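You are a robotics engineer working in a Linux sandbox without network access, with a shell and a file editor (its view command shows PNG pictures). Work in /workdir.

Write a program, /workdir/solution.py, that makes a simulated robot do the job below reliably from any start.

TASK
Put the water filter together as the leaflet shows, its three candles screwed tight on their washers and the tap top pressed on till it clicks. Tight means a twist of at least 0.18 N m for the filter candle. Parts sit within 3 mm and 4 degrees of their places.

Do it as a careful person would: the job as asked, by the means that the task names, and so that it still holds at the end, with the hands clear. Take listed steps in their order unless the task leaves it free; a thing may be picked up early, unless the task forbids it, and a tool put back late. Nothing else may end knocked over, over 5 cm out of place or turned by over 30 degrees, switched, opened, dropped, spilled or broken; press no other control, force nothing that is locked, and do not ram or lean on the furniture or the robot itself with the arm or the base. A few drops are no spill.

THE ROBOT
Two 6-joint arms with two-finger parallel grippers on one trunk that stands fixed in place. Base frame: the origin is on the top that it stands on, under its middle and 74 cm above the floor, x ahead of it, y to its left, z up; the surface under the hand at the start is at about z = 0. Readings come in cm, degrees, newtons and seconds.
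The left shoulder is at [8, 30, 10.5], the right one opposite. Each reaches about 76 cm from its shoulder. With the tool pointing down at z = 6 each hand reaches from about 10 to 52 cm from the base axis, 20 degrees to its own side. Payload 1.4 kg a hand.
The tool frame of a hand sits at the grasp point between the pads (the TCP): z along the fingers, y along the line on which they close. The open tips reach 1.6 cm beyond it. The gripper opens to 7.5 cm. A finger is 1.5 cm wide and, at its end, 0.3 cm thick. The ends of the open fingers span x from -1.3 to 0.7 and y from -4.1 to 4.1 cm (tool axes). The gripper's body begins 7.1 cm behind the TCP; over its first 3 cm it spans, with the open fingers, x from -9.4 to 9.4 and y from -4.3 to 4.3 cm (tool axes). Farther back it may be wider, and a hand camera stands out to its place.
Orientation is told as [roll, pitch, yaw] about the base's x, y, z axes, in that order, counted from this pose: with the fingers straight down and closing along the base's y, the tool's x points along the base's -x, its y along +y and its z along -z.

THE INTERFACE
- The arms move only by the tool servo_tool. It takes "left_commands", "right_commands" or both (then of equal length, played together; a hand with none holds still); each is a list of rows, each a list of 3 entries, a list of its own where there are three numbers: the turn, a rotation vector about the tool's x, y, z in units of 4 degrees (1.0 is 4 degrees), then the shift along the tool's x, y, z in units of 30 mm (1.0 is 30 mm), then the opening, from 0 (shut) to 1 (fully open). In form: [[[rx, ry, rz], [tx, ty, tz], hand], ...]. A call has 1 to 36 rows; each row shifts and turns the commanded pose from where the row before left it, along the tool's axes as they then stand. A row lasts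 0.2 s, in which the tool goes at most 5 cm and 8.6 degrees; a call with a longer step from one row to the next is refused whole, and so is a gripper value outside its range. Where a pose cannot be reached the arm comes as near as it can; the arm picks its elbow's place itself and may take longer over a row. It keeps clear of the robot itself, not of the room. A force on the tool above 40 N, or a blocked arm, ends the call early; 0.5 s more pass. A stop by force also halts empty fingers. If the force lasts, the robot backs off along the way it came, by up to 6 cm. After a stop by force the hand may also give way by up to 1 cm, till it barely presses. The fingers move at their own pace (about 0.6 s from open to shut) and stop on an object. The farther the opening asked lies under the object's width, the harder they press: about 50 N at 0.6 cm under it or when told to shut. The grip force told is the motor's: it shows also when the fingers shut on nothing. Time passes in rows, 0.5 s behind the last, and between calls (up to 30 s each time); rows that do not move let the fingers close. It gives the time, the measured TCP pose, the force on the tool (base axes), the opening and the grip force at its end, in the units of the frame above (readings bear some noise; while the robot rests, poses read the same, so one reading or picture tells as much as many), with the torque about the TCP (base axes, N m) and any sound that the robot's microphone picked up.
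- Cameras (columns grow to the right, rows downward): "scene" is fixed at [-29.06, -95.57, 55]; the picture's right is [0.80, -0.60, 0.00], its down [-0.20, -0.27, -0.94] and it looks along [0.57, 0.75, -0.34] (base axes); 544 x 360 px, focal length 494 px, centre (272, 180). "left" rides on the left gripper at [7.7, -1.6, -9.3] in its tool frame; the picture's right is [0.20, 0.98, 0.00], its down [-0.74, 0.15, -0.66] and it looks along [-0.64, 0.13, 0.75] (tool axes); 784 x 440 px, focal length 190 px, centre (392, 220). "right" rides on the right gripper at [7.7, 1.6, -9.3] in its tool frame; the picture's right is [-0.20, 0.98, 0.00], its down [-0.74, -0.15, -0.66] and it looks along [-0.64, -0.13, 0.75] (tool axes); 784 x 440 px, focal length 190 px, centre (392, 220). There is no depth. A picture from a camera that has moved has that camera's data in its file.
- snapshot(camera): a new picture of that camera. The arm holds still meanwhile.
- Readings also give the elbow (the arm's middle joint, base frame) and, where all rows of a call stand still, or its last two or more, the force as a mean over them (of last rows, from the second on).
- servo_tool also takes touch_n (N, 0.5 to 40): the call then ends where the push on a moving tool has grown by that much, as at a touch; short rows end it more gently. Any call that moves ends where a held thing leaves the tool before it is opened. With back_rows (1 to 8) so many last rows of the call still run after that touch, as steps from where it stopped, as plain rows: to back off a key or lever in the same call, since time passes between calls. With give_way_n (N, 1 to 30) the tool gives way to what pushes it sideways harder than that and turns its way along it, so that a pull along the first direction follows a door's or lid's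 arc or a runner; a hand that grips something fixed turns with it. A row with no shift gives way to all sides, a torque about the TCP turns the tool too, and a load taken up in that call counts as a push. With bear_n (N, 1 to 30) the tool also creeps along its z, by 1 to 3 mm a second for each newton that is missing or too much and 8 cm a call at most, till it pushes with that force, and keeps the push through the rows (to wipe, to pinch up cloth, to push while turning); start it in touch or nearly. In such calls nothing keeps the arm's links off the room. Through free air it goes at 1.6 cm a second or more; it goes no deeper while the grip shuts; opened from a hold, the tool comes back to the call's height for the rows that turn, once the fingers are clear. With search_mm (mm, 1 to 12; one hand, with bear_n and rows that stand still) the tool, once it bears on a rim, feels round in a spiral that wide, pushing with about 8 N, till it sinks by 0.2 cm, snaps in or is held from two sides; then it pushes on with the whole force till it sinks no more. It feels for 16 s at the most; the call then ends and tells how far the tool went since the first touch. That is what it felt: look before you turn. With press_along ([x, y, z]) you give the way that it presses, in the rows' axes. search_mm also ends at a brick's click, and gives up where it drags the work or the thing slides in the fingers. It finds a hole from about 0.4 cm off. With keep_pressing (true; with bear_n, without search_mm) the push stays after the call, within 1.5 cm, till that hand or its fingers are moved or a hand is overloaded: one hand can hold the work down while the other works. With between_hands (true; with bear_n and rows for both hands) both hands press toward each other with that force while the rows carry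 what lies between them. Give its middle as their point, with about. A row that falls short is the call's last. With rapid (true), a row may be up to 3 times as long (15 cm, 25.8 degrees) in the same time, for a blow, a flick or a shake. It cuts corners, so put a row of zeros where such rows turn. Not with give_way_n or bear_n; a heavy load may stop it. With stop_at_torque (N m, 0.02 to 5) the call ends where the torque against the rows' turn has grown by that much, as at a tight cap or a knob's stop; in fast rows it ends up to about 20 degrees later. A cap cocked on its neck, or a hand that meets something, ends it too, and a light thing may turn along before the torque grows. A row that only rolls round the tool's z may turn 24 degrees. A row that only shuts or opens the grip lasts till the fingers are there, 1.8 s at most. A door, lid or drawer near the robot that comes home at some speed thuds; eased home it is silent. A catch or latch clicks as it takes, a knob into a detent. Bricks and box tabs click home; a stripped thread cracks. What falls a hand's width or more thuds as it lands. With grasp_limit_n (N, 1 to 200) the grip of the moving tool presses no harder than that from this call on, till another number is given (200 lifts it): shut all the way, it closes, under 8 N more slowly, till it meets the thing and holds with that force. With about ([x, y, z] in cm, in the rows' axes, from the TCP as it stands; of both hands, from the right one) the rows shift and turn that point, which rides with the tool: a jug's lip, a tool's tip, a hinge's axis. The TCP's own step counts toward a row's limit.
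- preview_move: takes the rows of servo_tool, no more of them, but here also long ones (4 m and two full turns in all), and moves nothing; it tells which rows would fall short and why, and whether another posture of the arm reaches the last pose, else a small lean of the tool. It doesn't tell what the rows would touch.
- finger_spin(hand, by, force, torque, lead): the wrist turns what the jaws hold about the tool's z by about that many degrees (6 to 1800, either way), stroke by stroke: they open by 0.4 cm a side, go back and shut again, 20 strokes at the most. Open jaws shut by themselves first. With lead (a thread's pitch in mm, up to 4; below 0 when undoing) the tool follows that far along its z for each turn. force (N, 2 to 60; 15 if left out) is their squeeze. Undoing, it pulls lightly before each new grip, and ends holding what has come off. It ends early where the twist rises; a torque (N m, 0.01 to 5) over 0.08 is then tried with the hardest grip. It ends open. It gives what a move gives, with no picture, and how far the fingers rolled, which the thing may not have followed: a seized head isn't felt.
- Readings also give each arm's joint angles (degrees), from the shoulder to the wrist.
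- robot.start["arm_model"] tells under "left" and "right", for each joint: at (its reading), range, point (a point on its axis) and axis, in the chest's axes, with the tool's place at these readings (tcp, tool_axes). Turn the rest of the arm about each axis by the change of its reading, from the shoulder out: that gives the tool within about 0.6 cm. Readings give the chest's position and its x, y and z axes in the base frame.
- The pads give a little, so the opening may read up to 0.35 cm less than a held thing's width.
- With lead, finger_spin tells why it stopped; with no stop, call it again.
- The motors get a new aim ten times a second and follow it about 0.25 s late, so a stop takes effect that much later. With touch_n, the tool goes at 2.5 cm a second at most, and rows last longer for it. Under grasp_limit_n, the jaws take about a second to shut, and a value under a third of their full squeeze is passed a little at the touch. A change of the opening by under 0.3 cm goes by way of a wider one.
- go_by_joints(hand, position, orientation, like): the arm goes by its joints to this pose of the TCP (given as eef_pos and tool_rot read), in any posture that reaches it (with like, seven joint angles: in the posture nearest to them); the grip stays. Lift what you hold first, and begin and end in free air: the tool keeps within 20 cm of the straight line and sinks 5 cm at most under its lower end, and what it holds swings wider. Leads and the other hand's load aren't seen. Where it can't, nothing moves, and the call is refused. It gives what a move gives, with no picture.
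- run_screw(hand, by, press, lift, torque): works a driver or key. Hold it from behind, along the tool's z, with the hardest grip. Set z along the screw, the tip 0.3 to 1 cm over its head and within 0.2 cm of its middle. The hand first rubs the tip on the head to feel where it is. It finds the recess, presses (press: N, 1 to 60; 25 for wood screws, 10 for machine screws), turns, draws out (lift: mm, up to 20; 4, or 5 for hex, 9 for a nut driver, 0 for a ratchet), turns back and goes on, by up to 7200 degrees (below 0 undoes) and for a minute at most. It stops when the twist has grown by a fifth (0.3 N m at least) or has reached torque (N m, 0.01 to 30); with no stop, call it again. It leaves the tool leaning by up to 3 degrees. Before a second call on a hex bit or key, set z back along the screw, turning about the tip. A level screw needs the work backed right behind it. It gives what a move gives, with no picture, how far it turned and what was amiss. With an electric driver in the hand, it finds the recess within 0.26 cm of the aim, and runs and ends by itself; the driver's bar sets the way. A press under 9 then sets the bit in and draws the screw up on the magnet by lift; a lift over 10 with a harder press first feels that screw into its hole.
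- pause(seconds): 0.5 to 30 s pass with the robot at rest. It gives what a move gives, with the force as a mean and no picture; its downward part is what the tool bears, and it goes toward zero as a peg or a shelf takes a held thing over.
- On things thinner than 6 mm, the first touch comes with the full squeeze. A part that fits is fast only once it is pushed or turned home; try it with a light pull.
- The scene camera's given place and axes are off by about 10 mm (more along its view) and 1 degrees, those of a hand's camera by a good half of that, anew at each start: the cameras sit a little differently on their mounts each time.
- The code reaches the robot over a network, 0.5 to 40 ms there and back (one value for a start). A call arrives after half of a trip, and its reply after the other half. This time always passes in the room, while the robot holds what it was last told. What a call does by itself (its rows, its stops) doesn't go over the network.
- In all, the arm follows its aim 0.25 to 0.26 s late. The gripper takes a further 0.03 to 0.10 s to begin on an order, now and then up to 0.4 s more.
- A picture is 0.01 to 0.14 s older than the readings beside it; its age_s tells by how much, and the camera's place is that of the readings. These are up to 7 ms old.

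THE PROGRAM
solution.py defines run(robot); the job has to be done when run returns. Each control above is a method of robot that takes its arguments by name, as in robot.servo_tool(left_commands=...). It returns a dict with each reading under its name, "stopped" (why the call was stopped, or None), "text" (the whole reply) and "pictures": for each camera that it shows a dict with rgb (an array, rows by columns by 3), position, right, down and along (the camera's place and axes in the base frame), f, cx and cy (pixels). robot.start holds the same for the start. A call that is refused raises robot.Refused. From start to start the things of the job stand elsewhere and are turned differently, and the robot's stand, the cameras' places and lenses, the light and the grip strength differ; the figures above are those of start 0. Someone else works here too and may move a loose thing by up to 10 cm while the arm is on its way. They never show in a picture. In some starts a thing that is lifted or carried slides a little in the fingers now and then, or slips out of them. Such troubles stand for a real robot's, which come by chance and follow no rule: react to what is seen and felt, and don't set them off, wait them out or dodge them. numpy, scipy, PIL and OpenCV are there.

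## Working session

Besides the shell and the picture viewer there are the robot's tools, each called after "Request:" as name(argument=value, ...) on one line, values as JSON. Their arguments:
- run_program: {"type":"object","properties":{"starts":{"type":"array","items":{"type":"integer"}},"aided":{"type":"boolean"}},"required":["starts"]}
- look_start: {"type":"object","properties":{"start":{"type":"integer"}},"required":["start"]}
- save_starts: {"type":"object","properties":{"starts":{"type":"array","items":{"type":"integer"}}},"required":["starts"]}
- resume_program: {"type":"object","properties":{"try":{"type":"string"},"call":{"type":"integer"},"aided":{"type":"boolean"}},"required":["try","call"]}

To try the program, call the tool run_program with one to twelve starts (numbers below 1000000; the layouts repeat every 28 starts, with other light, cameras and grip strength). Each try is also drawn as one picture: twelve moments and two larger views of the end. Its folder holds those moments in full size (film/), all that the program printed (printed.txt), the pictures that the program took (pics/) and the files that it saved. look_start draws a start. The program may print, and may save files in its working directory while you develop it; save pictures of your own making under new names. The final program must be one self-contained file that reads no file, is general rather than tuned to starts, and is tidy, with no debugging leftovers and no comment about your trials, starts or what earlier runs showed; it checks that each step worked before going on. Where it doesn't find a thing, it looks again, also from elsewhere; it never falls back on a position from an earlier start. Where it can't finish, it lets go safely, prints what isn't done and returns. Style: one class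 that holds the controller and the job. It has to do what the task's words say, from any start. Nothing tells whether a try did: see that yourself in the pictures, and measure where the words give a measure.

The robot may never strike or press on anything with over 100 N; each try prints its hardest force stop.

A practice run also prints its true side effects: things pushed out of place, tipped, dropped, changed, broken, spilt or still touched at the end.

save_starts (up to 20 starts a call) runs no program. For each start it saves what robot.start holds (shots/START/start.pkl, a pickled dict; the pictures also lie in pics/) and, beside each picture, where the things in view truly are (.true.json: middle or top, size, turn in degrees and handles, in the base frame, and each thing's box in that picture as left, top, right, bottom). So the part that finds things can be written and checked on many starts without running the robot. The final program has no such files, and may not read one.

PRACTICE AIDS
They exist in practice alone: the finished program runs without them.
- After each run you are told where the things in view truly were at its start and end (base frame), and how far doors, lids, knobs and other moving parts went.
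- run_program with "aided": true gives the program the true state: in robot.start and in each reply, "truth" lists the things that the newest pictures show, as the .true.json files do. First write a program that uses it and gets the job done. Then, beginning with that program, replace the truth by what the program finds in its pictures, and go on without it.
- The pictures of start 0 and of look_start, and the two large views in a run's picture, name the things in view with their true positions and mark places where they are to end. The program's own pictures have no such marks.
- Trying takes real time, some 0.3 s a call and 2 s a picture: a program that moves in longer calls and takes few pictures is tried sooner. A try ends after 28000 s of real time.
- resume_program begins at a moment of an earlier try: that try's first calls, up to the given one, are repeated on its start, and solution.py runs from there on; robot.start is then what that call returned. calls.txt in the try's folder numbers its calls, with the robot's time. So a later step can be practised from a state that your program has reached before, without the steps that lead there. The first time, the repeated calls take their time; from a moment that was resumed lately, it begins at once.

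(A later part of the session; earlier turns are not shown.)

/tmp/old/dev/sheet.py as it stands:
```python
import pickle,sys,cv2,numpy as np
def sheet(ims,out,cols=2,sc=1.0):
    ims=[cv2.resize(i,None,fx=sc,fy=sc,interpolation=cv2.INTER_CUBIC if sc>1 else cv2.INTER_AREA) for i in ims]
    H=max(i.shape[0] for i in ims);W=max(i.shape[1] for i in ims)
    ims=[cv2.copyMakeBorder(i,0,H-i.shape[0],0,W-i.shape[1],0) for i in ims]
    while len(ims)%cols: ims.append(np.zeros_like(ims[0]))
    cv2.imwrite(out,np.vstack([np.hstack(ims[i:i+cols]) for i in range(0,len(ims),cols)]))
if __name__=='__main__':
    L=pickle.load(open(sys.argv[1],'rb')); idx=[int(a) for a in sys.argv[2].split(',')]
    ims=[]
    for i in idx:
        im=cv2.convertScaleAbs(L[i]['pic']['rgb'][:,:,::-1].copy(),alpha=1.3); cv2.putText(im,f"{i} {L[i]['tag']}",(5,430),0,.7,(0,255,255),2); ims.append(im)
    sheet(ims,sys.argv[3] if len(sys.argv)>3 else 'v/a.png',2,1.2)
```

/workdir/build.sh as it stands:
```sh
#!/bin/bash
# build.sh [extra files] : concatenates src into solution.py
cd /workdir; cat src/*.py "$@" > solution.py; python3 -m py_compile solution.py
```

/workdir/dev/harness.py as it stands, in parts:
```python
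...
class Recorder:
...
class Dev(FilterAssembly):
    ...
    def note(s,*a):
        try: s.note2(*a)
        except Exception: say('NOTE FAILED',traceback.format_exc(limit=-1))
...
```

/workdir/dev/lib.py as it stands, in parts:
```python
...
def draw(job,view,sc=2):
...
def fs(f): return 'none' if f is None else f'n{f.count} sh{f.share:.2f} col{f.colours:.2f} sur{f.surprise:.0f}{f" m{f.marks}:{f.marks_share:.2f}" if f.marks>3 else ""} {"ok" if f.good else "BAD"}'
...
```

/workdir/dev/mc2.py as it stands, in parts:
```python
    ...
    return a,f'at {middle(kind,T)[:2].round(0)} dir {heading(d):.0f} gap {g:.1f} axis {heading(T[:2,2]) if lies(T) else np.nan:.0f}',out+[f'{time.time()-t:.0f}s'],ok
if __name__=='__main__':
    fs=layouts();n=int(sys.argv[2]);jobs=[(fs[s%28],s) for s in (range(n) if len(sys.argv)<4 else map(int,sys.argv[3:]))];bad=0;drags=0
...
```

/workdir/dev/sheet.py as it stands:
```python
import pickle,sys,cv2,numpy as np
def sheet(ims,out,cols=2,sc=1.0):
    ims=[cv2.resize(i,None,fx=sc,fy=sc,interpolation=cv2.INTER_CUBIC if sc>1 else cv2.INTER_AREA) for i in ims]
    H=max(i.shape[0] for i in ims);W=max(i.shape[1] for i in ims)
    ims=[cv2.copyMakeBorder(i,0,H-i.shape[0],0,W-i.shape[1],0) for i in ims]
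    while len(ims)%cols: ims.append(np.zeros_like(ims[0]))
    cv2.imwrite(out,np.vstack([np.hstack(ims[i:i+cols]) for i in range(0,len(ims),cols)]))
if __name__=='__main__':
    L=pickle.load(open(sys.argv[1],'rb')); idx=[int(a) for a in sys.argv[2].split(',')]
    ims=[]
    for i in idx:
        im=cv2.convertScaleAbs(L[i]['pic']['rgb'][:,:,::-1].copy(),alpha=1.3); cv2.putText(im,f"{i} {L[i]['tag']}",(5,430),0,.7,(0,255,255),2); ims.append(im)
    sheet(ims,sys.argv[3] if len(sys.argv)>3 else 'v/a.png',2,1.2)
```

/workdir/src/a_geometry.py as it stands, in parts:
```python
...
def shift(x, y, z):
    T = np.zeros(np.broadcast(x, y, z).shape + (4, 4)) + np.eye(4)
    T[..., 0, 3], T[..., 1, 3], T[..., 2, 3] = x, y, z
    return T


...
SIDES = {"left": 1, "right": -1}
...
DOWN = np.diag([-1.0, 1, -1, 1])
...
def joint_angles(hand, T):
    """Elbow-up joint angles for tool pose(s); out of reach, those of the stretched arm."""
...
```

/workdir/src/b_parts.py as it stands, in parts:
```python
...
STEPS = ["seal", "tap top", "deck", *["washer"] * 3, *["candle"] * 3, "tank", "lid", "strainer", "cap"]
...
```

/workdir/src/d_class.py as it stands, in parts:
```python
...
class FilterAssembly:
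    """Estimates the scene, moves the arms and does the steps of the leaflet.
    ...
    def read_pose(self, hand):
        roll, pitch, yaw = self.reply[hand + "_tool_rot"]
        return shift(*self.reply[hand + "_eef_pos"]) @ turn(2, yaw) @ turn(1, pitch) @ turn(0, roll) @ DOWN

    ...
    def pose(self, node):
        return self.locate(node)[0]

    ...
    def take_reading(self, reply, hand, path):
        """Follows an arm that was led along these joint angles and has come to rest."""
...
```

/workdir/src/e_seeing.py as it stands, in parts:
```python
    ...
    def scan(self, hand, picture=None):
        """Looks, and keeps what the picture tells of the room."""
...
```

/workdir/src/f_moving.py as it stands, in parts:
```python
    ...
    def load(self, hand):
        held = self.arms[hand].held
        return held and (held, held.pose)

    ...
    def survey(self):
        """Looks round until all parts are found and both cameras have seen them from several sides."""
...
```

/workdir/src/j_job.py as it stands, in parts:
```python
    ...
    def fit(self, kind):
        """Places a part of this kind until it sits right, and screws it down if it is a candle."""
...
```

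View /workdir/runs/053_start128/film.png

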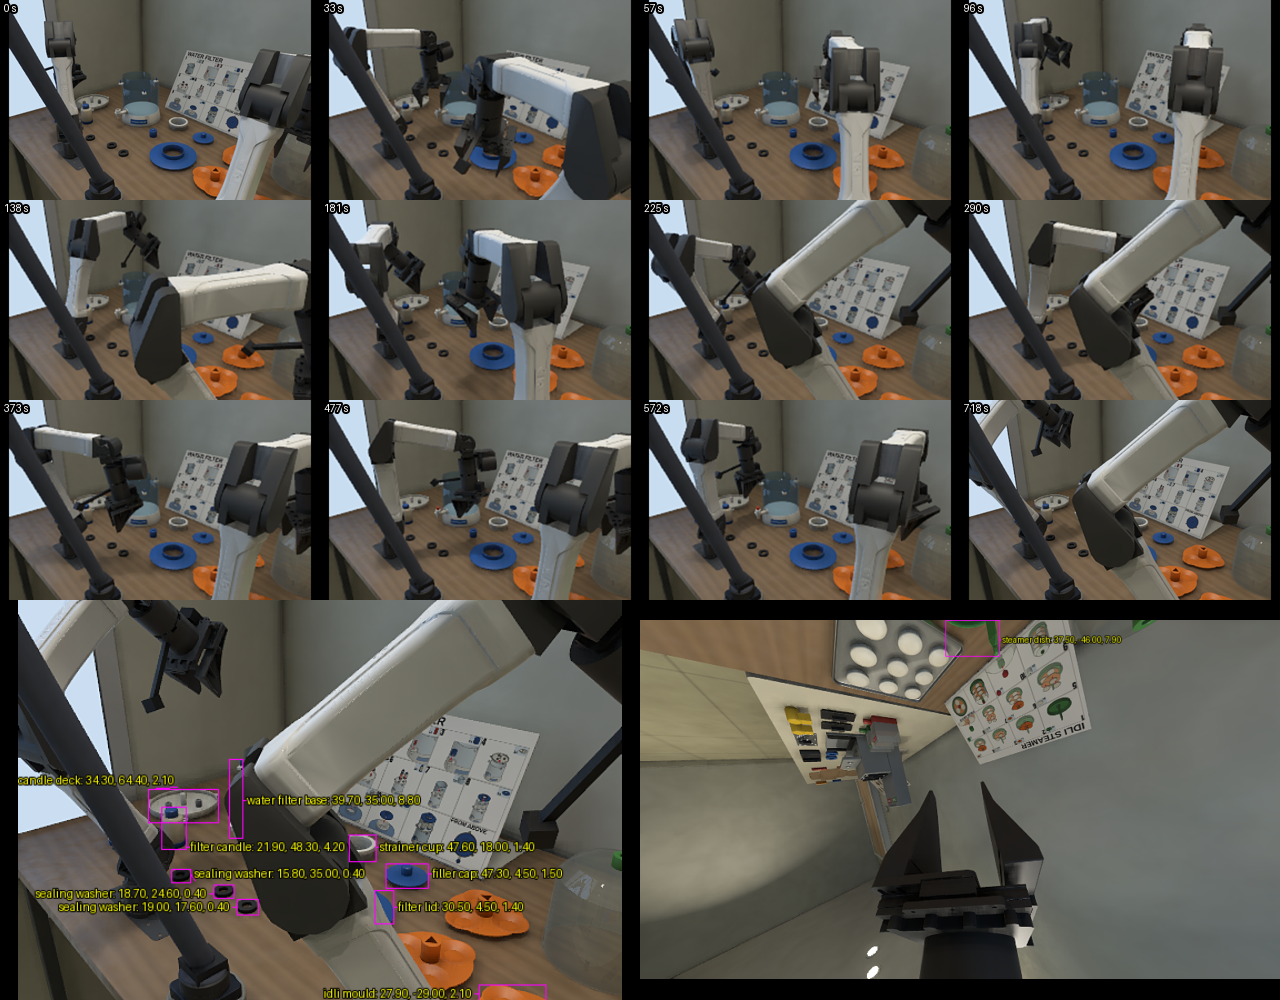

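```bash
cd /workdir; cat dev/rq.py | head -40; cat dev/lk.py | head -40; cat > dev/x14.py <<'EOF'
@guarded
def run(robot,box):
    job=Dev(Recorder(robot));box.append(job)
    job.survey()
    for k in STEPS[:2]:
        job.note('step',k);job.fit(k)
EOF
./build.sh dev/harness.py dev/x14.py
```

```text
from lib import *
import lib;lib.PEN,lib.RAD=float(os.environ.get("PEN",30)),float(os.environ.get("RAD",8))
from multiprocessing import Pool
def one(a):
    name,st,hand,goal=a;job=FilterAssembly.__new__(FilterAssembly);vars(job).update(st);job.room=None;[vars(a).setdefault('parked',PARKED[h]) for h,a in job.arms.items()];t=time.process_time()
    for spare in (1.8,1.3,.9):
        r=job.route(hand,goal,spare)
        if len(r): return name,spare,len(r),travel(r[:-1],r[1:]).sum()/travel(r[0],r[-1]),time.process_time()-t
    return name,0,0,0,time.process_time()-t
Q=pickle.load(open('/tmp/queries.pkl','rb'));R=Pool(2).map(one,Q,1)
for r in R[:8]: print(r[0],r[1],r[2],round(r[3],2),round(r[4],1))
A=np.array([r[1:] for r in R]);print('spares',{s:int((A[:,0]==s).sum()) for s in (1.8,1.3,.9,0)},'detour',A[A[:,0]>0,2].mean().round(2),'corners',A[A[:,0]>0,1].mean().round(1),'time',A[:,3].mean().round(1),A[:,3].max().round(1),[r[0] for r in R if not r[1]])
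from lib import *
# lk.py RUN:n ... replays saved looks with the present code
ims=[]
for a in sys.argv[1:]:
    run,n=a.split(':');st,hand,pic,truth=pickle.load(open(f'runs/{run}/lk_{int(n):04d}.pkl','rb'))
    job=FilterAssembly.__new__(FilterAssembly);vars(job).update(st);job.room=None
    def note(w,*b):
        if w=='mishap': print('   MISHAP',b[0].kind,fs(b[1]),fs(b[2]),b[2].motion[:3],b[2].motion[3:]/DEG)
        if w=='try': print('   try',b[1].kind,b[2],fs(b[3]))
    job.note=note
    for p in job.parts:p.missed=min(p.missed,p.parent is None)
    t=time.time();v=job.look(hand,pic)
    print(a,'; '.join(f'{p.kind}{"!"*p.missed} '+fs(v.fits[p.at]) for p in job.parts if v.fits.get(p.at)),round(time.time()-t,2))
    ims.append(draw(job,v)[:700,200:1368])
sheet(ims,'v/a.png',2,.75)
```

Request:
run_program(starts=[128], aided=true)

```text
start 128: the program ran to its end; ended at 142 s after 74 calls; force stops 0; side effects: none; picture: runs/054_start128/film.png
truly, at the start (base frame, cm): water filter base middle [39.7, 35.0, 8.8], turned -90.0 degrees; candle deck middle [34.3, 64.4, 2.1], turned -89.0 degrees; sealing washer middle [19.0, 17.6, 0.4], turned -97.0 degrees; sealing washer middle [15.8, 35.0, 0.4], turned 43.0 degrees; sealing washer middle [18.7, 24.6, 0.4], turned -131.0 degrees; upper tank middle [58.5, 59.1, 5.6], turned 75.0 degrees; filter lid middle [30.5, 4.5, 1.4], turned -90.0 degrees; strainer cup middle [47.6, 18.0, 1.4], turned -82.0 degrees; filler cap middle [47.3, 4.5, 1.5], turned -96.0 degrees; tap top middle [35.0, 19.7, 1.6], turned -158.0 degrees; filter candle middle [13.2, 48.7, 4.2], turned -24.0 degrees; filter candle middle [13.6, 57.6, 4.2], turned -36.0 degrees; filter candle middle [21.9, 48.3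, 4.2], turned -20.0 degrees; steamer hood middle [51.0, -30.0, 8.8], turned -90.0 degrees; idli mould middle [27.9, -29.0, 2.1], turned -90.0 degrees; steamer dish middle [37.5, -46.0, 7.9], turned -90.0 degrees
truly, at the end (base frame, cm): water filter base middle [39.7, 35.0, 8.8], turned -90.0 degrees; candle deck middle [34.3, 64.4, 2.1], turned -89.0 degrees; sealing washer middle [19.0, 17.6, 0.4], turned -97.0 degrees; sealing washer middle [15.8, 35.0, 0.4], turned 43.0 degrees; sealing washer middle [18.7, 24.6, 0.4], turned -131.0 degrees; upper tank middle [58.5, 59.1, 5.6], turned 75.0 degrees; filter lid middle [30.5, 4.5, 1.4], turned -90.0 degrees; strainer cup middle [47.6, 18.0, 1.4], turned -82.0 degrees; filler cap middle [47.3, 4.5, 1.5], turned -96.0 degrees; tap top middle [29.3, 35.0, 8.7], turned -137.0 degrees; filter candle middle [13.2, 48.7, 4.2], turned -24.0 degrees; filter candle middle [13.6, 57.6, 4.2], turned -36.0 degrees; filter candle middle [21.9, 48.3, 4.2], turned -20.0 degrees; idli mould middle [27.9, -29.0, 2.1], turned -90.0 degrees; steamer dish middle [37.5, -46.0, 7.9], turned -90.0 degrees; idli middle [26.2, -63.7, 1.5], turned -90.0 degrees
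```

```bash
cd /workdir; cut -c1-200 runs/054_start128/notes.txt | grep -v checkpoint | head -120
```

```text
0 MOUNT left (np.float64(0.86), np.float64(0.59)) [0 0 1]
0 look left candle n81 sh0.94 col0.93 sur1 ok
0 look right 
2 look left 
4 look right 
7 look left 
9 look right 
11 look left 
13 MOUNT right (np.float64(0.89), np.float64(0.54)) [0 0 0]
13 look right 
15 look left 
17 look right base n91 sh0.00 col0.54 sur0 m4:0.00 BAD; deck n21 sh0.09 col1.00 sur5 m10:0.00 BAD; tap top n9 sh0.59 col0.57 sur3 BAD; cap n8 sh0.00 col0.05 sur0 BAD; strainer n41 sh0.14 col0.35 sur2 
19 look left 
22 look left seal n10 sh0.67 col0.16 sur1 BAD
22 STEP seal t 69.7 cpu 11
22 plan seal [55.9 47.8 -0. ] left 1.36  tilt 36 yaw 80 
27 look left base n34 sh0.55 col1.00 sur0 BAD; candle n24 sh0.45 col0.77 sur2 BAD; seal n22 sh1.00 col0.98 sur5 ok
29 look left base n25 sh0.39 col1.00 sur1 BAD; deck n100 sh0.54 col0.98 sur16 m13:0.77 BAD; seal n23 sh1.00 col0.95 sur2 ok
31 shut 1.17 56.1 [-1.6, -0.5, 0.6] tip 1.66 [([56.1, 46.1, 1.3], 2)]
33 look left candle n26 sh0.42 col0.75 sur0 BAD; seal n16 sh1.00 col0.91 sur1 ok
35 look left seal n14 sh1.00 col0.87 sur0 ok
37 look left seal n16 sh1.00 col0.88 sur0 ok; tank n13 sh0.57 col0.64 sur1 BAD
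39 look left seal n16 sh1.00 col0.88 sur0 ok; tank n12 sh0.57 col0.59 sur1 BAD
39 hover seal est [ 0.11 -0.08  1.66] [-0.3 -0.2 -0.1] sig [0.03 0.1  0.04] true [0.17 0.04 1.7 ] 1 0 F [0.2, 0.1, 1.2]
40 hover seal est [ 0.12 -0.09  1.66] [-0.3 -0.2 -0.1] sig [0.03 0.1  0.04] true [0.17 0.04 1.7 ] 1 0 F [0.4, -1.0, -0.1]
41 hover seal est [ 0.03 -0.07  1.65] [-0.1  0.  -0. ] sig [0.05 0.1  0.05] true [0.03 0.03 1.7 ] 1 0 F [0.5, 0.9, -0.2]
42 lower seal est [-0.03 -0.05  0.5 ] [ 0.   0.  -0.1] sig [0.06 0.11 0.06] true [0.03 0.03 0.6 ] 0 0 F [0.2, 0.0, -0.1] 0.48 0
43 lower seal est [-0.01 -0.1  -0.11] [ 0.1 -0.  -0.1] sig [0.06 0.11 0.07] true [0.03 0.03 0.  ] 0 0 F [-0.6, -0.3, 3.3] -0.35 0
47 look left seal n15 sh0.93 col0.77 sur0 ok; tank n37 sh0.36 col0.64 sur0 BAD
47 seated seal est [ 0.   -0.08 -0.12] [ 0.5 -0.2 -0. ] sig [0.09 0.21 0.12] true [0.03 0.03 0.  ] 0 0 F [-0.5, 1.0, -0.6]
47 STEP tap top t 112.4 cpu 14
47 plan tap top [35.7 20.7 -0. ] left 1.67  tilt 40 yaw 10 
49 look left tank n92 sh0.41 col0.65 sur3 BAD
51 look left tap top n42 sh1.00 col0.93 sur2 ok; tank n61 sh0.31 col0.27 sur7 BAD
53 look left tap top n35 sh0.81 col0.88 sur1 ok; strainer n10 sh0.89 col1.00 sur0 ok; tank n47 sh0.37 col0.42 sur3 BAD
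57 shut 2.87 56.3 [0.4, 0.2, 0.4] tip 0.98 [([35.0, 19.7, 1.6], 0)]
59 look left tap top n32 sh0.93 col0.88 sur1 ok; tank n58 sh0.23 col0.43 sur1 BAD
61 look left tap top n22 sh0.91 col0.94 sur2 ok
63 look left tap top n29 sh0.96 col0.96 sur1 ok; seal n16 sh0.88 col0.86 sur1 ok; tank n28 sh0.54 col0.81 sur1 BAD
65 look left candle n22 sh0.59 col0.94 sur0 BAD; tap top n31 sh0.76 col0.92 sur1 ok; seal n13 sh0.92 col0.72 sur1 ok; tank n35 sh0.60 col0.70 sur2 BAD
65 hover tap top est [ 0.02 -0.17  2.85] [-0.3 -0.4  0.1] sig [0.07 0.03 0.03] true [-0.03 -0.2   2.9 ] 1 0 F [0.1, -1.4, 1.4]
66 hover tap top est [-0.07 -0.09  2.72] [ 0.1  0.  -0. ] sig [0.08 0.04 0.04] true [-0.09 -0.07  2.8 ] 1 0 F [-0.9, -0.3, -1.0]
67 hover tap top est [-0.06 -0.04  2.72] [0.1 0.  0.1] sig [0.08 0.04 0.04] true [-0.09 -0.07  2.8 ] 1 0 F [0.8, 0.5, -0.4]
68 lower tap top est [-0.02  0.02  1.5 ] [-0.2 -0.  -0.1] sig [0.08 0.05 0.05] true [-0.09 -0.07  1.5 ] 1 0 F [0.9, -1.2, 1.2] 1.38 0
69 lower tap top est [0.1  0.03 0.79] [-0.2 -0.4 -0. ] sig [0.08 0.05 0.06] true [ 0.04 -0.01  0.9 ] 1 0 F [-1.1, -0.8, 1.5] 0.52 0
70 servo_tool HEARD snap STOPPED None
70 lower tap top est [ 0.06  0.05 -0.06] [-0.2 -0.2 -0.1] sig [0.09 0.06 0.07] true [ 0.04 -0.01  0.  ] 1 0 F [-1.7, -4.1, 3.1] -0.35 0
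74 look left tap top n39 sh1.00 col0.96 sur0 ok; tank n70 sh0.50 col0.71 sur0 BAD
74 seated tap top est [ 0.05 -0.03 -0.04] [ 0.1 -1.3 -0. ] sig [0.17 0.06 0.08] true [ 0.04 -0.01  0.  ] 0 0 F [0.3, 0.9, -0.9]
```

```bash
cd /workdir; cat runs/053_start128/pics/003_left.json; echo; cat runs/053_start128/pics/000_left.json; echo; sed -n 12,40p dev/lib.py; head -32 runs/053_start128/calls.txt | tr '\n' ';'; ls runs/053_start128/pics/*.png | sed 's/.*\///;s/.png//' | tr '\n' ' '; ls shots | head -3; ls shots | grep -c .
```

```text
{"position": [9.55, 58.26, 30.69], "right": [-0.236, 0.9275, 0.2898], "down": [0.6134, -0.0891, 0.7847], "along": [0.7537, 0.363, -0.5478], "f": 189.5, "cx": 392.0, "cy": 220.0, "age_s": 0.023}
{"position": [10.93, 60.86, 21.07], "right": [-0.2071, 0.9781, 0.018], "down": [0.7365, 0.1439, 0.661], "along": [0.644, 0.1502, -0.7502], "f": 189.5, "cx": 392.0, "cy": 220.0, "age_s": 0.047}
    im=cv2.resize(cv2.convertScaleAbs(view.rgb[:,:,::-1]*(1-.3*(view.free[...,None]==0)),alpha=1.3),None,fx=sc,fy=sc,interpolation=cv2.INTER_CUBIC)
    C=job.pose(job.arms[view.hand].camera)
    for p in job.parts:
        e=expected_edges(view,C,p.kind,job.pose(p),job.scene(p))
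        if e is None: continue
        u=project(view,apply(inv(C)@job.pose(p),e.points));off,ok=edge_offsets(view,u,e,2)
        for a,o,g in zip(u,off,ok): cv2.circle(im,tuple(int(b) for b in ((a+.5)*sc-.5).round()),1,(0,255,0) if g and abs(o)<.8 else (0,255,255) if g else (0,0,255),-1)
    return im
def fs(f): return 'none' if f is None else f'n{f.count} sh{f.share:.2f} col{f.colours:.2f} sur{f.surprise:.0f}{f" m{f.marks}:{f.marks_share:.2f}" if f.marks>3 else ""} {"ok" if f.good else "BAD"}'
def load_log(run):
    L=pickle.load(open(f'runs/{run}/log.pkl','rb'))
    for c in ('left','right','scene'):
        files=sorted(glob.glob(f'runs/{run}/pics/*_{c}.png'),key=lambda f:int(os.path.basename(f).split('_')[0]))
        ps=[r['pictures'][c] for name,kw,r in L if c in r['pictures']]
        for p,f in zip(ps[::-1],files[::-1]): p['rgb']=cv2.imread(f)[:,:,::-1].copy()
    return L
class Replay:
    def __init__(s,L): s.L=L;s.n=0;s.start=L[0][2];s.Refused=RuntimeError
    def __getattr__(s,name):
        def call(**kw):
            s.n+=1;assert s.L[s.n][0]==name,(s.n,name,s.L[s.n][0]);return s.L[s.n][2]
        return call
def rescan(L,note=None,each=None,stop=None):
    """runs the estimator over a log's pictures, whatever moves were made"""
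    job=FilterAssembly(Record(start=L[0][2]))
    if note: job.note=note
    for h in SIDES:
        v=job.scan(h,L[0][2]['pictures'][h])
        if each: each(job,v,0)
1 5.6 s servo_tool;2 5.7 s snapshot;3 8.8 s servo_tool;4 8.8 s snapshot;5 17.1 s servo_tool;6 20.4 s servo_tool;7 20.4 s snapshot;8 26.8 s servo_tool;9 26.8 s snapshot;10 33.1 s servo_tool;11 33.1 s snapshot;12 35.5 s servo_tool;13 35.5 s snapshot;14 43.3 s servo_tool;15 43.3 s snapshot;16 48.5 s servo_tool;17 48.5 s snapshot;18 56.7 s servo_tool;19 56.7 s snapshot;20 61.6 s servo_tool;21 61.6 s snapshot;22 70.5 s servo_tool;23 73.0 s servo_tool;24 73.0 s snapshot;25 79.8 s servo_tool;26 79.8 s snapshot;27 88.6 s servo_tool;28 90.5 s servo_tool;29 90.5 s snapshot;30 95.8 s servo_tool;31 95.8 s snapshot;32 104.9 s servo_tool;000_left 000_right 000_scene 003_left 005_right 009_left 012_right 015_left 017_right 020_left 023_right 026_left 028_right 032_left 035_right 039_left 042_right 046_left 049_right 051_left 054_left 056_left 060_left 063_left 067_right 069_right 072_right 074_right 076_right 079_left 084_left 086_left 092_left 096_left 098_left 100_left 109_left 112_right 115_right 117_right 120_right 122_left 124_right 126_right 132_left 134_left 137_left 139_left 141_left 145_right 147_right 151_left 153_left 155_left 157_left 159_left 162_right 164_left 166_right 168_left 171_left 174_left 176_right 181_left 183_left 185_left 187_left 190_right 192_right 195_left 197_left 200_left 202_left 204_left 207_right 209_left 212_right 214_left 216_left 218_left 221_right 225_left 227_left 229_left 233_right 235_left 237_left 239_right 241_left 244_right 247_right 249_right 251_right 253_left 255_right 259_right 261_right 263_right 265_right 267_right 269_right 272_right 274_right 276_left 279_right 281_right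 283_right 285_right 287_right 290_left 292_right 295_right 297_right 299_right 301_right 0
1
10
88
```

```bash
cd /workdir; cat > dev/rp.py <<'EOF'
"""rp.py RUN STARTRUN N : replays the first N pictures of a clean run as scans"""
from lib import *
def pics(run):
    out=[]
    for f in sorted(glob.glob(f'runs/{run}/pics/*.png'),key=lambda f:int(os.path.basename(f).split('_')[0])):
        n,h=os.path.basename(f)[:-4].split('_')
        if h=='scene': continue
        p=json.load(open(f[:-4]+'.json'));p['rgb']=cv2.imread(f)[:,:,::-1].copy();out.append((int(n),h,p))
    return out
def lens(p):
    L=shift(*p['position']);L[:3,:3]=Rotation.from_matrix(np.c_[p['right'],p['down'],p['along']]).as_matrix();return L
def replay(run,start,count,note=None,each=None):
    P=pics(run);start=dict(start);start['pictures']={h:p for n,h,p in P[:2]}
    job=FilterAssembly(Record(start=start));mounts={h:job.arms[h].camera.pose.copy() for h in SIDES}
    if note: job.note=note
    for n,h,p in P[:count]:
        T=lens(p)@inv(mounts[h]);r=dict(job.reply);r[h+'_eef_pos']=T[:3,3]
        r[h+'_tool_rot']=Rotation.from_matrix((T@inv(DOWN))[:3,:3]).as_euler('xyz',degrees=True)
        job.take_reading(r,h,[joint_angles(h,T)]*3)
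        v=job.scan(h,p)
        if each: each(job,n,h,v)
    return job
if __name__=='__main__':
    start=pickle.load(open(f'runs/{sys.argv[2]}/log.pkl','rb'))[0][2]
    def note(w,*b):
        if w=='try' and b[1].kind in sys.argv[4:]: print('      try',b[1].kind,np.round(b[2],1),fs(b[3]))
        if w=='mount': print('      mount',b[0],b[1] and round(b[1].share,2),b[2])
    def each(job,n,h,v):
        print(n,h,len(job.parts),'; '.join(f'{p.kind}{"!"*p.missed}{job.pose(p)[:2,3].round(0)} '+(fs(v.fits[p.at]) if v.fits.get(p.at) else '') for p in job.parts if p.kind in sys.argv[4:] or p.missed))
        cv2.imwrite(f'/tmp/rp_{n:03d}.png',draw(job,v))
    replay(sys.argv[1],start,int(sys.argv[3]),note,each)
EOF
python3 dev/rp.py 053_start128 054_start128 30 "tap top" seal | cut -c1-260
```

```text
      mount left 0.86 [0 0 1]
0 left 5 
      mount right 1.0 [1 0 0]
      try tap top [34.8  0.2] none
      try tap top [59.   1.5] n18 sh0.60 col0.94 sur5 BAD
      try tap top [45.4  0.2] n22 sh0.42 col0.97 sur1 BAD
      try tap top [45.   4.5] n22 sh0.44 col0.96 sur2 BAD
      try tap top [42.5  1.9] n10 sh0.50 col0.98 sur0 BAD
      try seal [ 22.8 -52.9] n18 sh0.55 col1.00 sur0 BAD
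0 right 5 
      mount left 0.96 [0 0 0]
3 left 5 
      mount right 0.98 [0 0 0]
      try tap top [58.2 -0.2] n18 sh0.67 col0.92 sur25 ok
      try tap top [44.2  3.2] n16 sh0.52 col0.99 sur0 BAD
      try tap top [43.7 -0.6] none
      try tap top [46.3  1.1] none
5 right 5 
      mount left 0.97 [0 0 0]
      try tap top [36.9 19.8] n14 sh1.00 col0.93 sur0 ok
9 left 8 tap top[35. 20.] n14 sh1.00 col0.93 sur0 ok
      mount right 0.94 [0 0 0]
12 right 9 tap top[36. 20.] 
      mount left 0.98 [0 0 0]
15 left 12 tap top[36. 20.] n25 sh1.00 col0.90 sur0 ok
      mount right 0.96 [0 0 0]
17 right 12 tap top[36. 20.] n8 sh1.00 col0.77 sur0 ok
      mount left 0.99 [0 0 0]
      try seal [57.3 47. ] n12 sh1.00 col0.88 sur0 ok
20 left 14 tap top[35. 20.] ; seal[56. 47.] n12 sh1.00 col0.88 sur0 ok
      mount right 0.96 [0 0 0]
23 right 14 candle![13. 58.] n17 sh0.43 col0.93 sur0 BAD; tap top[35. 20.] n15 sh1.00 col0.92 sur1 ok; seal[56. 47.] n12 sh0.00 col0.00 sur0 BAD; tank![58. 60.] n71 sh0.44 col0.81 sur6 BAD
      mount left 0.97 [0 0 0]
26 left 14 tap top[35. 20.] ; seal[56. 47.] ; tank![58. 60.] 
      mount right 0.93 [0 0 0]
28 right 14 base![42. 36.] n81 sh0.71 col0.89 sur6 m34:0.41 BAD; tap top[36. 20.] ; seal[56. 47.] ; tank![58. 60.] n18 sh0.25 col0.89 sur0 BAD
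32 left 14 tap top[35. 20.] ; seal[56. 47.] n16 sh0.00 col0.00 sur0 BAD; tank!![58. 60.] n48 sh0.43 col0.92 sur0 BAD
35 right 14 tap top[35. 20.] ; seal[56. 47.] ; tank!![58. 60.] 
39 left 14 tap top[35. 20.] ; seal[56. 47.] n12 sh1.00 col0.97 sur0 ok
42 right 14 tap top[35. 20.] ; seal[56. 47.] 
46 left 14 tap top[35. 20.] n14 sh1.00 col0.88 sur0 ok; seal[56. 47.] ; tank![58. 60.] n33 sh0.30 col0.71 sur0 BAD
49 right 14 tap top[35. 20.] ; seal[56. 47.] ; tank![58. 60.] 
51 left 14 tap top[35. 20.] n14 sh1.00 col0.90 sur0 ok; seal[56. 47.] 
54 left 14 tap top[35. 20.] ; seal[56. 47.] 
56 left 14 tap top[35. 20.] ; seal[56. 47.] 
60 left 14 tap top[35. 20.] ; seal[56. 47.] 
63 left 14 tap top[35. 20.] ; seal[56. 47.] n10 sh0.33 col0.30 sur0 BAD
67 right 14 tap top[35. 20.] n12 sh1.00 col0.72 sur0 ok; seal[56. 47.] 
69 right 14 candle![13. 58.] n22 sh0.22 col0.59 sur0 BAD; tap top[35. 20.] n18 sh1.00 col0.80 sur0 ok; seal[56. 47.] 
72 right 14 candle![13. 58.] ; tap top[35. 20.] n12 sh1.00 col0.68 sur0 ok; seal[56. 47.] 
74 right 14 candle![13. 58.] ; tap top[35. 20.] n12 sh1.00 col0.71 sur0 ok; seal[56. 47.] 
76 right 14 candle!![13. 58.] n27 sh0.30 col0.65 sur0 BAD; tap top[35. 20.] ; seal[56. 47.] 
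79 left 14 candle!![13. 58.] ; tap top[35. 20.] n14 sh1.00 col0.91 sur0 ok; seal[56. 47.] 
84 left 14 candle!![13. 58.] n34 sh0.16 col0.75 sur0 BAD; tap top[35. 20.] ; seal[56. 47.] n26 sh1.00 col0.96 sur2 ok
```

```bash
cd /workdir; cat > dev/_q.py <<'EOF'
from rp import *
start=pickle.load(open('runs/054_start128/log.pkl','rb'))[0][2]
P=pics('053_start128');s=dict(start);s['pictures']={h:p for n,h,p in P[:2]}
job=FilterAssembly(Record(start=s));M={h:job.arms[h].camera.pose for h in SIDES}
print(' | '.join(f"{n}{h[0]} {(lens(p)@inv(M[h]))[:3,3].round().astype(int)}" for n,h,p in P))
ims=[cv2.putText(p['rgb'][:,:,::-1].copy(),str(n),(10,30),0,1,(0,255,255),2) for n,h,p in P if n in (5,109,112,115,117,120)]
sheet(ims,'v/a.png',2,1)
EOF
python3 dev/_q.py
```

```text
0l [19 63 12] | 0r [ 40 -30  12] | 3l [19 63 24] | 5r [ 40 -30  24] | 9l [ 6 13 19] | 12r [ 10 -13  16] | 15l [23 30 14] | 17r [12 -5 16] | 20l [43 51 14] | 23r [41  6 17] | 26l [13 54 14] | 28r [15  3 17] | 32l [47 19 14] | 35r [ 23 -26  17] | 39l [42 65 19] | 42r [49 -5 20] | 46l [12  6 14] | 49r [ 21 -39  17] | 51l [10 13 14] | 54l [15 -2 14] | 56l [14 -2 14] | 60l [55 42 19] | 63l [24 48 14] | 67r [30 -7 18] | 69r [14  2 18] | 72r [13 -5 17] | 74r [18 -7 17] | 76r [22 -1 18] | 79l [21 38 19] | 84l [56 46  6] | 86l [56 46  4] | 92l [56 46  7] | 96l [27 36 23] | 98l [29 35 13] | 100l [29 35 12] | 109l [27 36 13] | 112r [43 -8 19] | 115r [53 -7 13] | 117r [51 -5 13] | 120r [48 -7 14] | 122l [21 39 19] | 124r [48 -3 20] | 126r [34  1 19] | 132l [52  0 16] | 134l [50  2 18] | 137l [30  8 14] | 139l [43 -4 14] | 141l [35 14 14] | 145r [ 53 -15  20] | 147r [17 -7 17] | 151l [52  1 15] | 153l [50  2 18] | 155l [30  8 14] | 157l [43 -4 14] | 159l [37  1 14] | 162r [ 53 -15  20] | 164l [28 18 14] | 166r [ 39 -29  18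] | 168l [55 19 14] | 171l [15 16 14] | 174l [23 48 14] | 176r [  8 -13  17] | 181l [52  0 16] | 183l [49  2 18] | 185l [43 -4 14] | 187l [35 14 13] | 190r [ 53 -15  20] | 192r [17 -7 17] | 195l [52  0 16] | 197l [49  0 19] | 200l [30  7 14] | 202l [43 -4 14] | 204l [37  1 14] | 207r [ 54 -15  20] | 209l [28 18 14] | 212r [ 39 -29  18] | 214l [55 19 14] | 216l [15 16 14] | 218l [23 48 14] | 221r [  9 -13  17] | 225l [52 -1 17] | 227l [48  0 17] | 229l [30  8 14] | 233r [ 54 -15  20] | 235l [37  2 14] | 237l [55 18 14] | 239r [ 22 -11  18] | 241l [28 43 14] | 244r [ 38 -20  18] | 247r [52 -5 12] | 249r [50 -7 11] | 251r [ 49 -11  12] | 253l [21 38 19] | 255r [42 -8 19] | 259r [49  1 13] | 261r [48 -4  9] | 263r [55 -4 13] | 265r [39 -4 12] | 267r [39 -5  8] | 269r [40 -3 11] | 272r [41 -2 11] | 274r [39 -1 14] | 276l [21 21 19] | 279r [31 -1 17] | 281r [26 -5  9] | 283r [27 -4 11] | 285r [30 -1 13] | 287r [30 -1 16] | 290l [21 21 19] | 292r [ 23 -11  18] | 295r [36 -2 10] | 297r [38  1 13] | 299r [36  1 11] | 301r [40  2 14]
```

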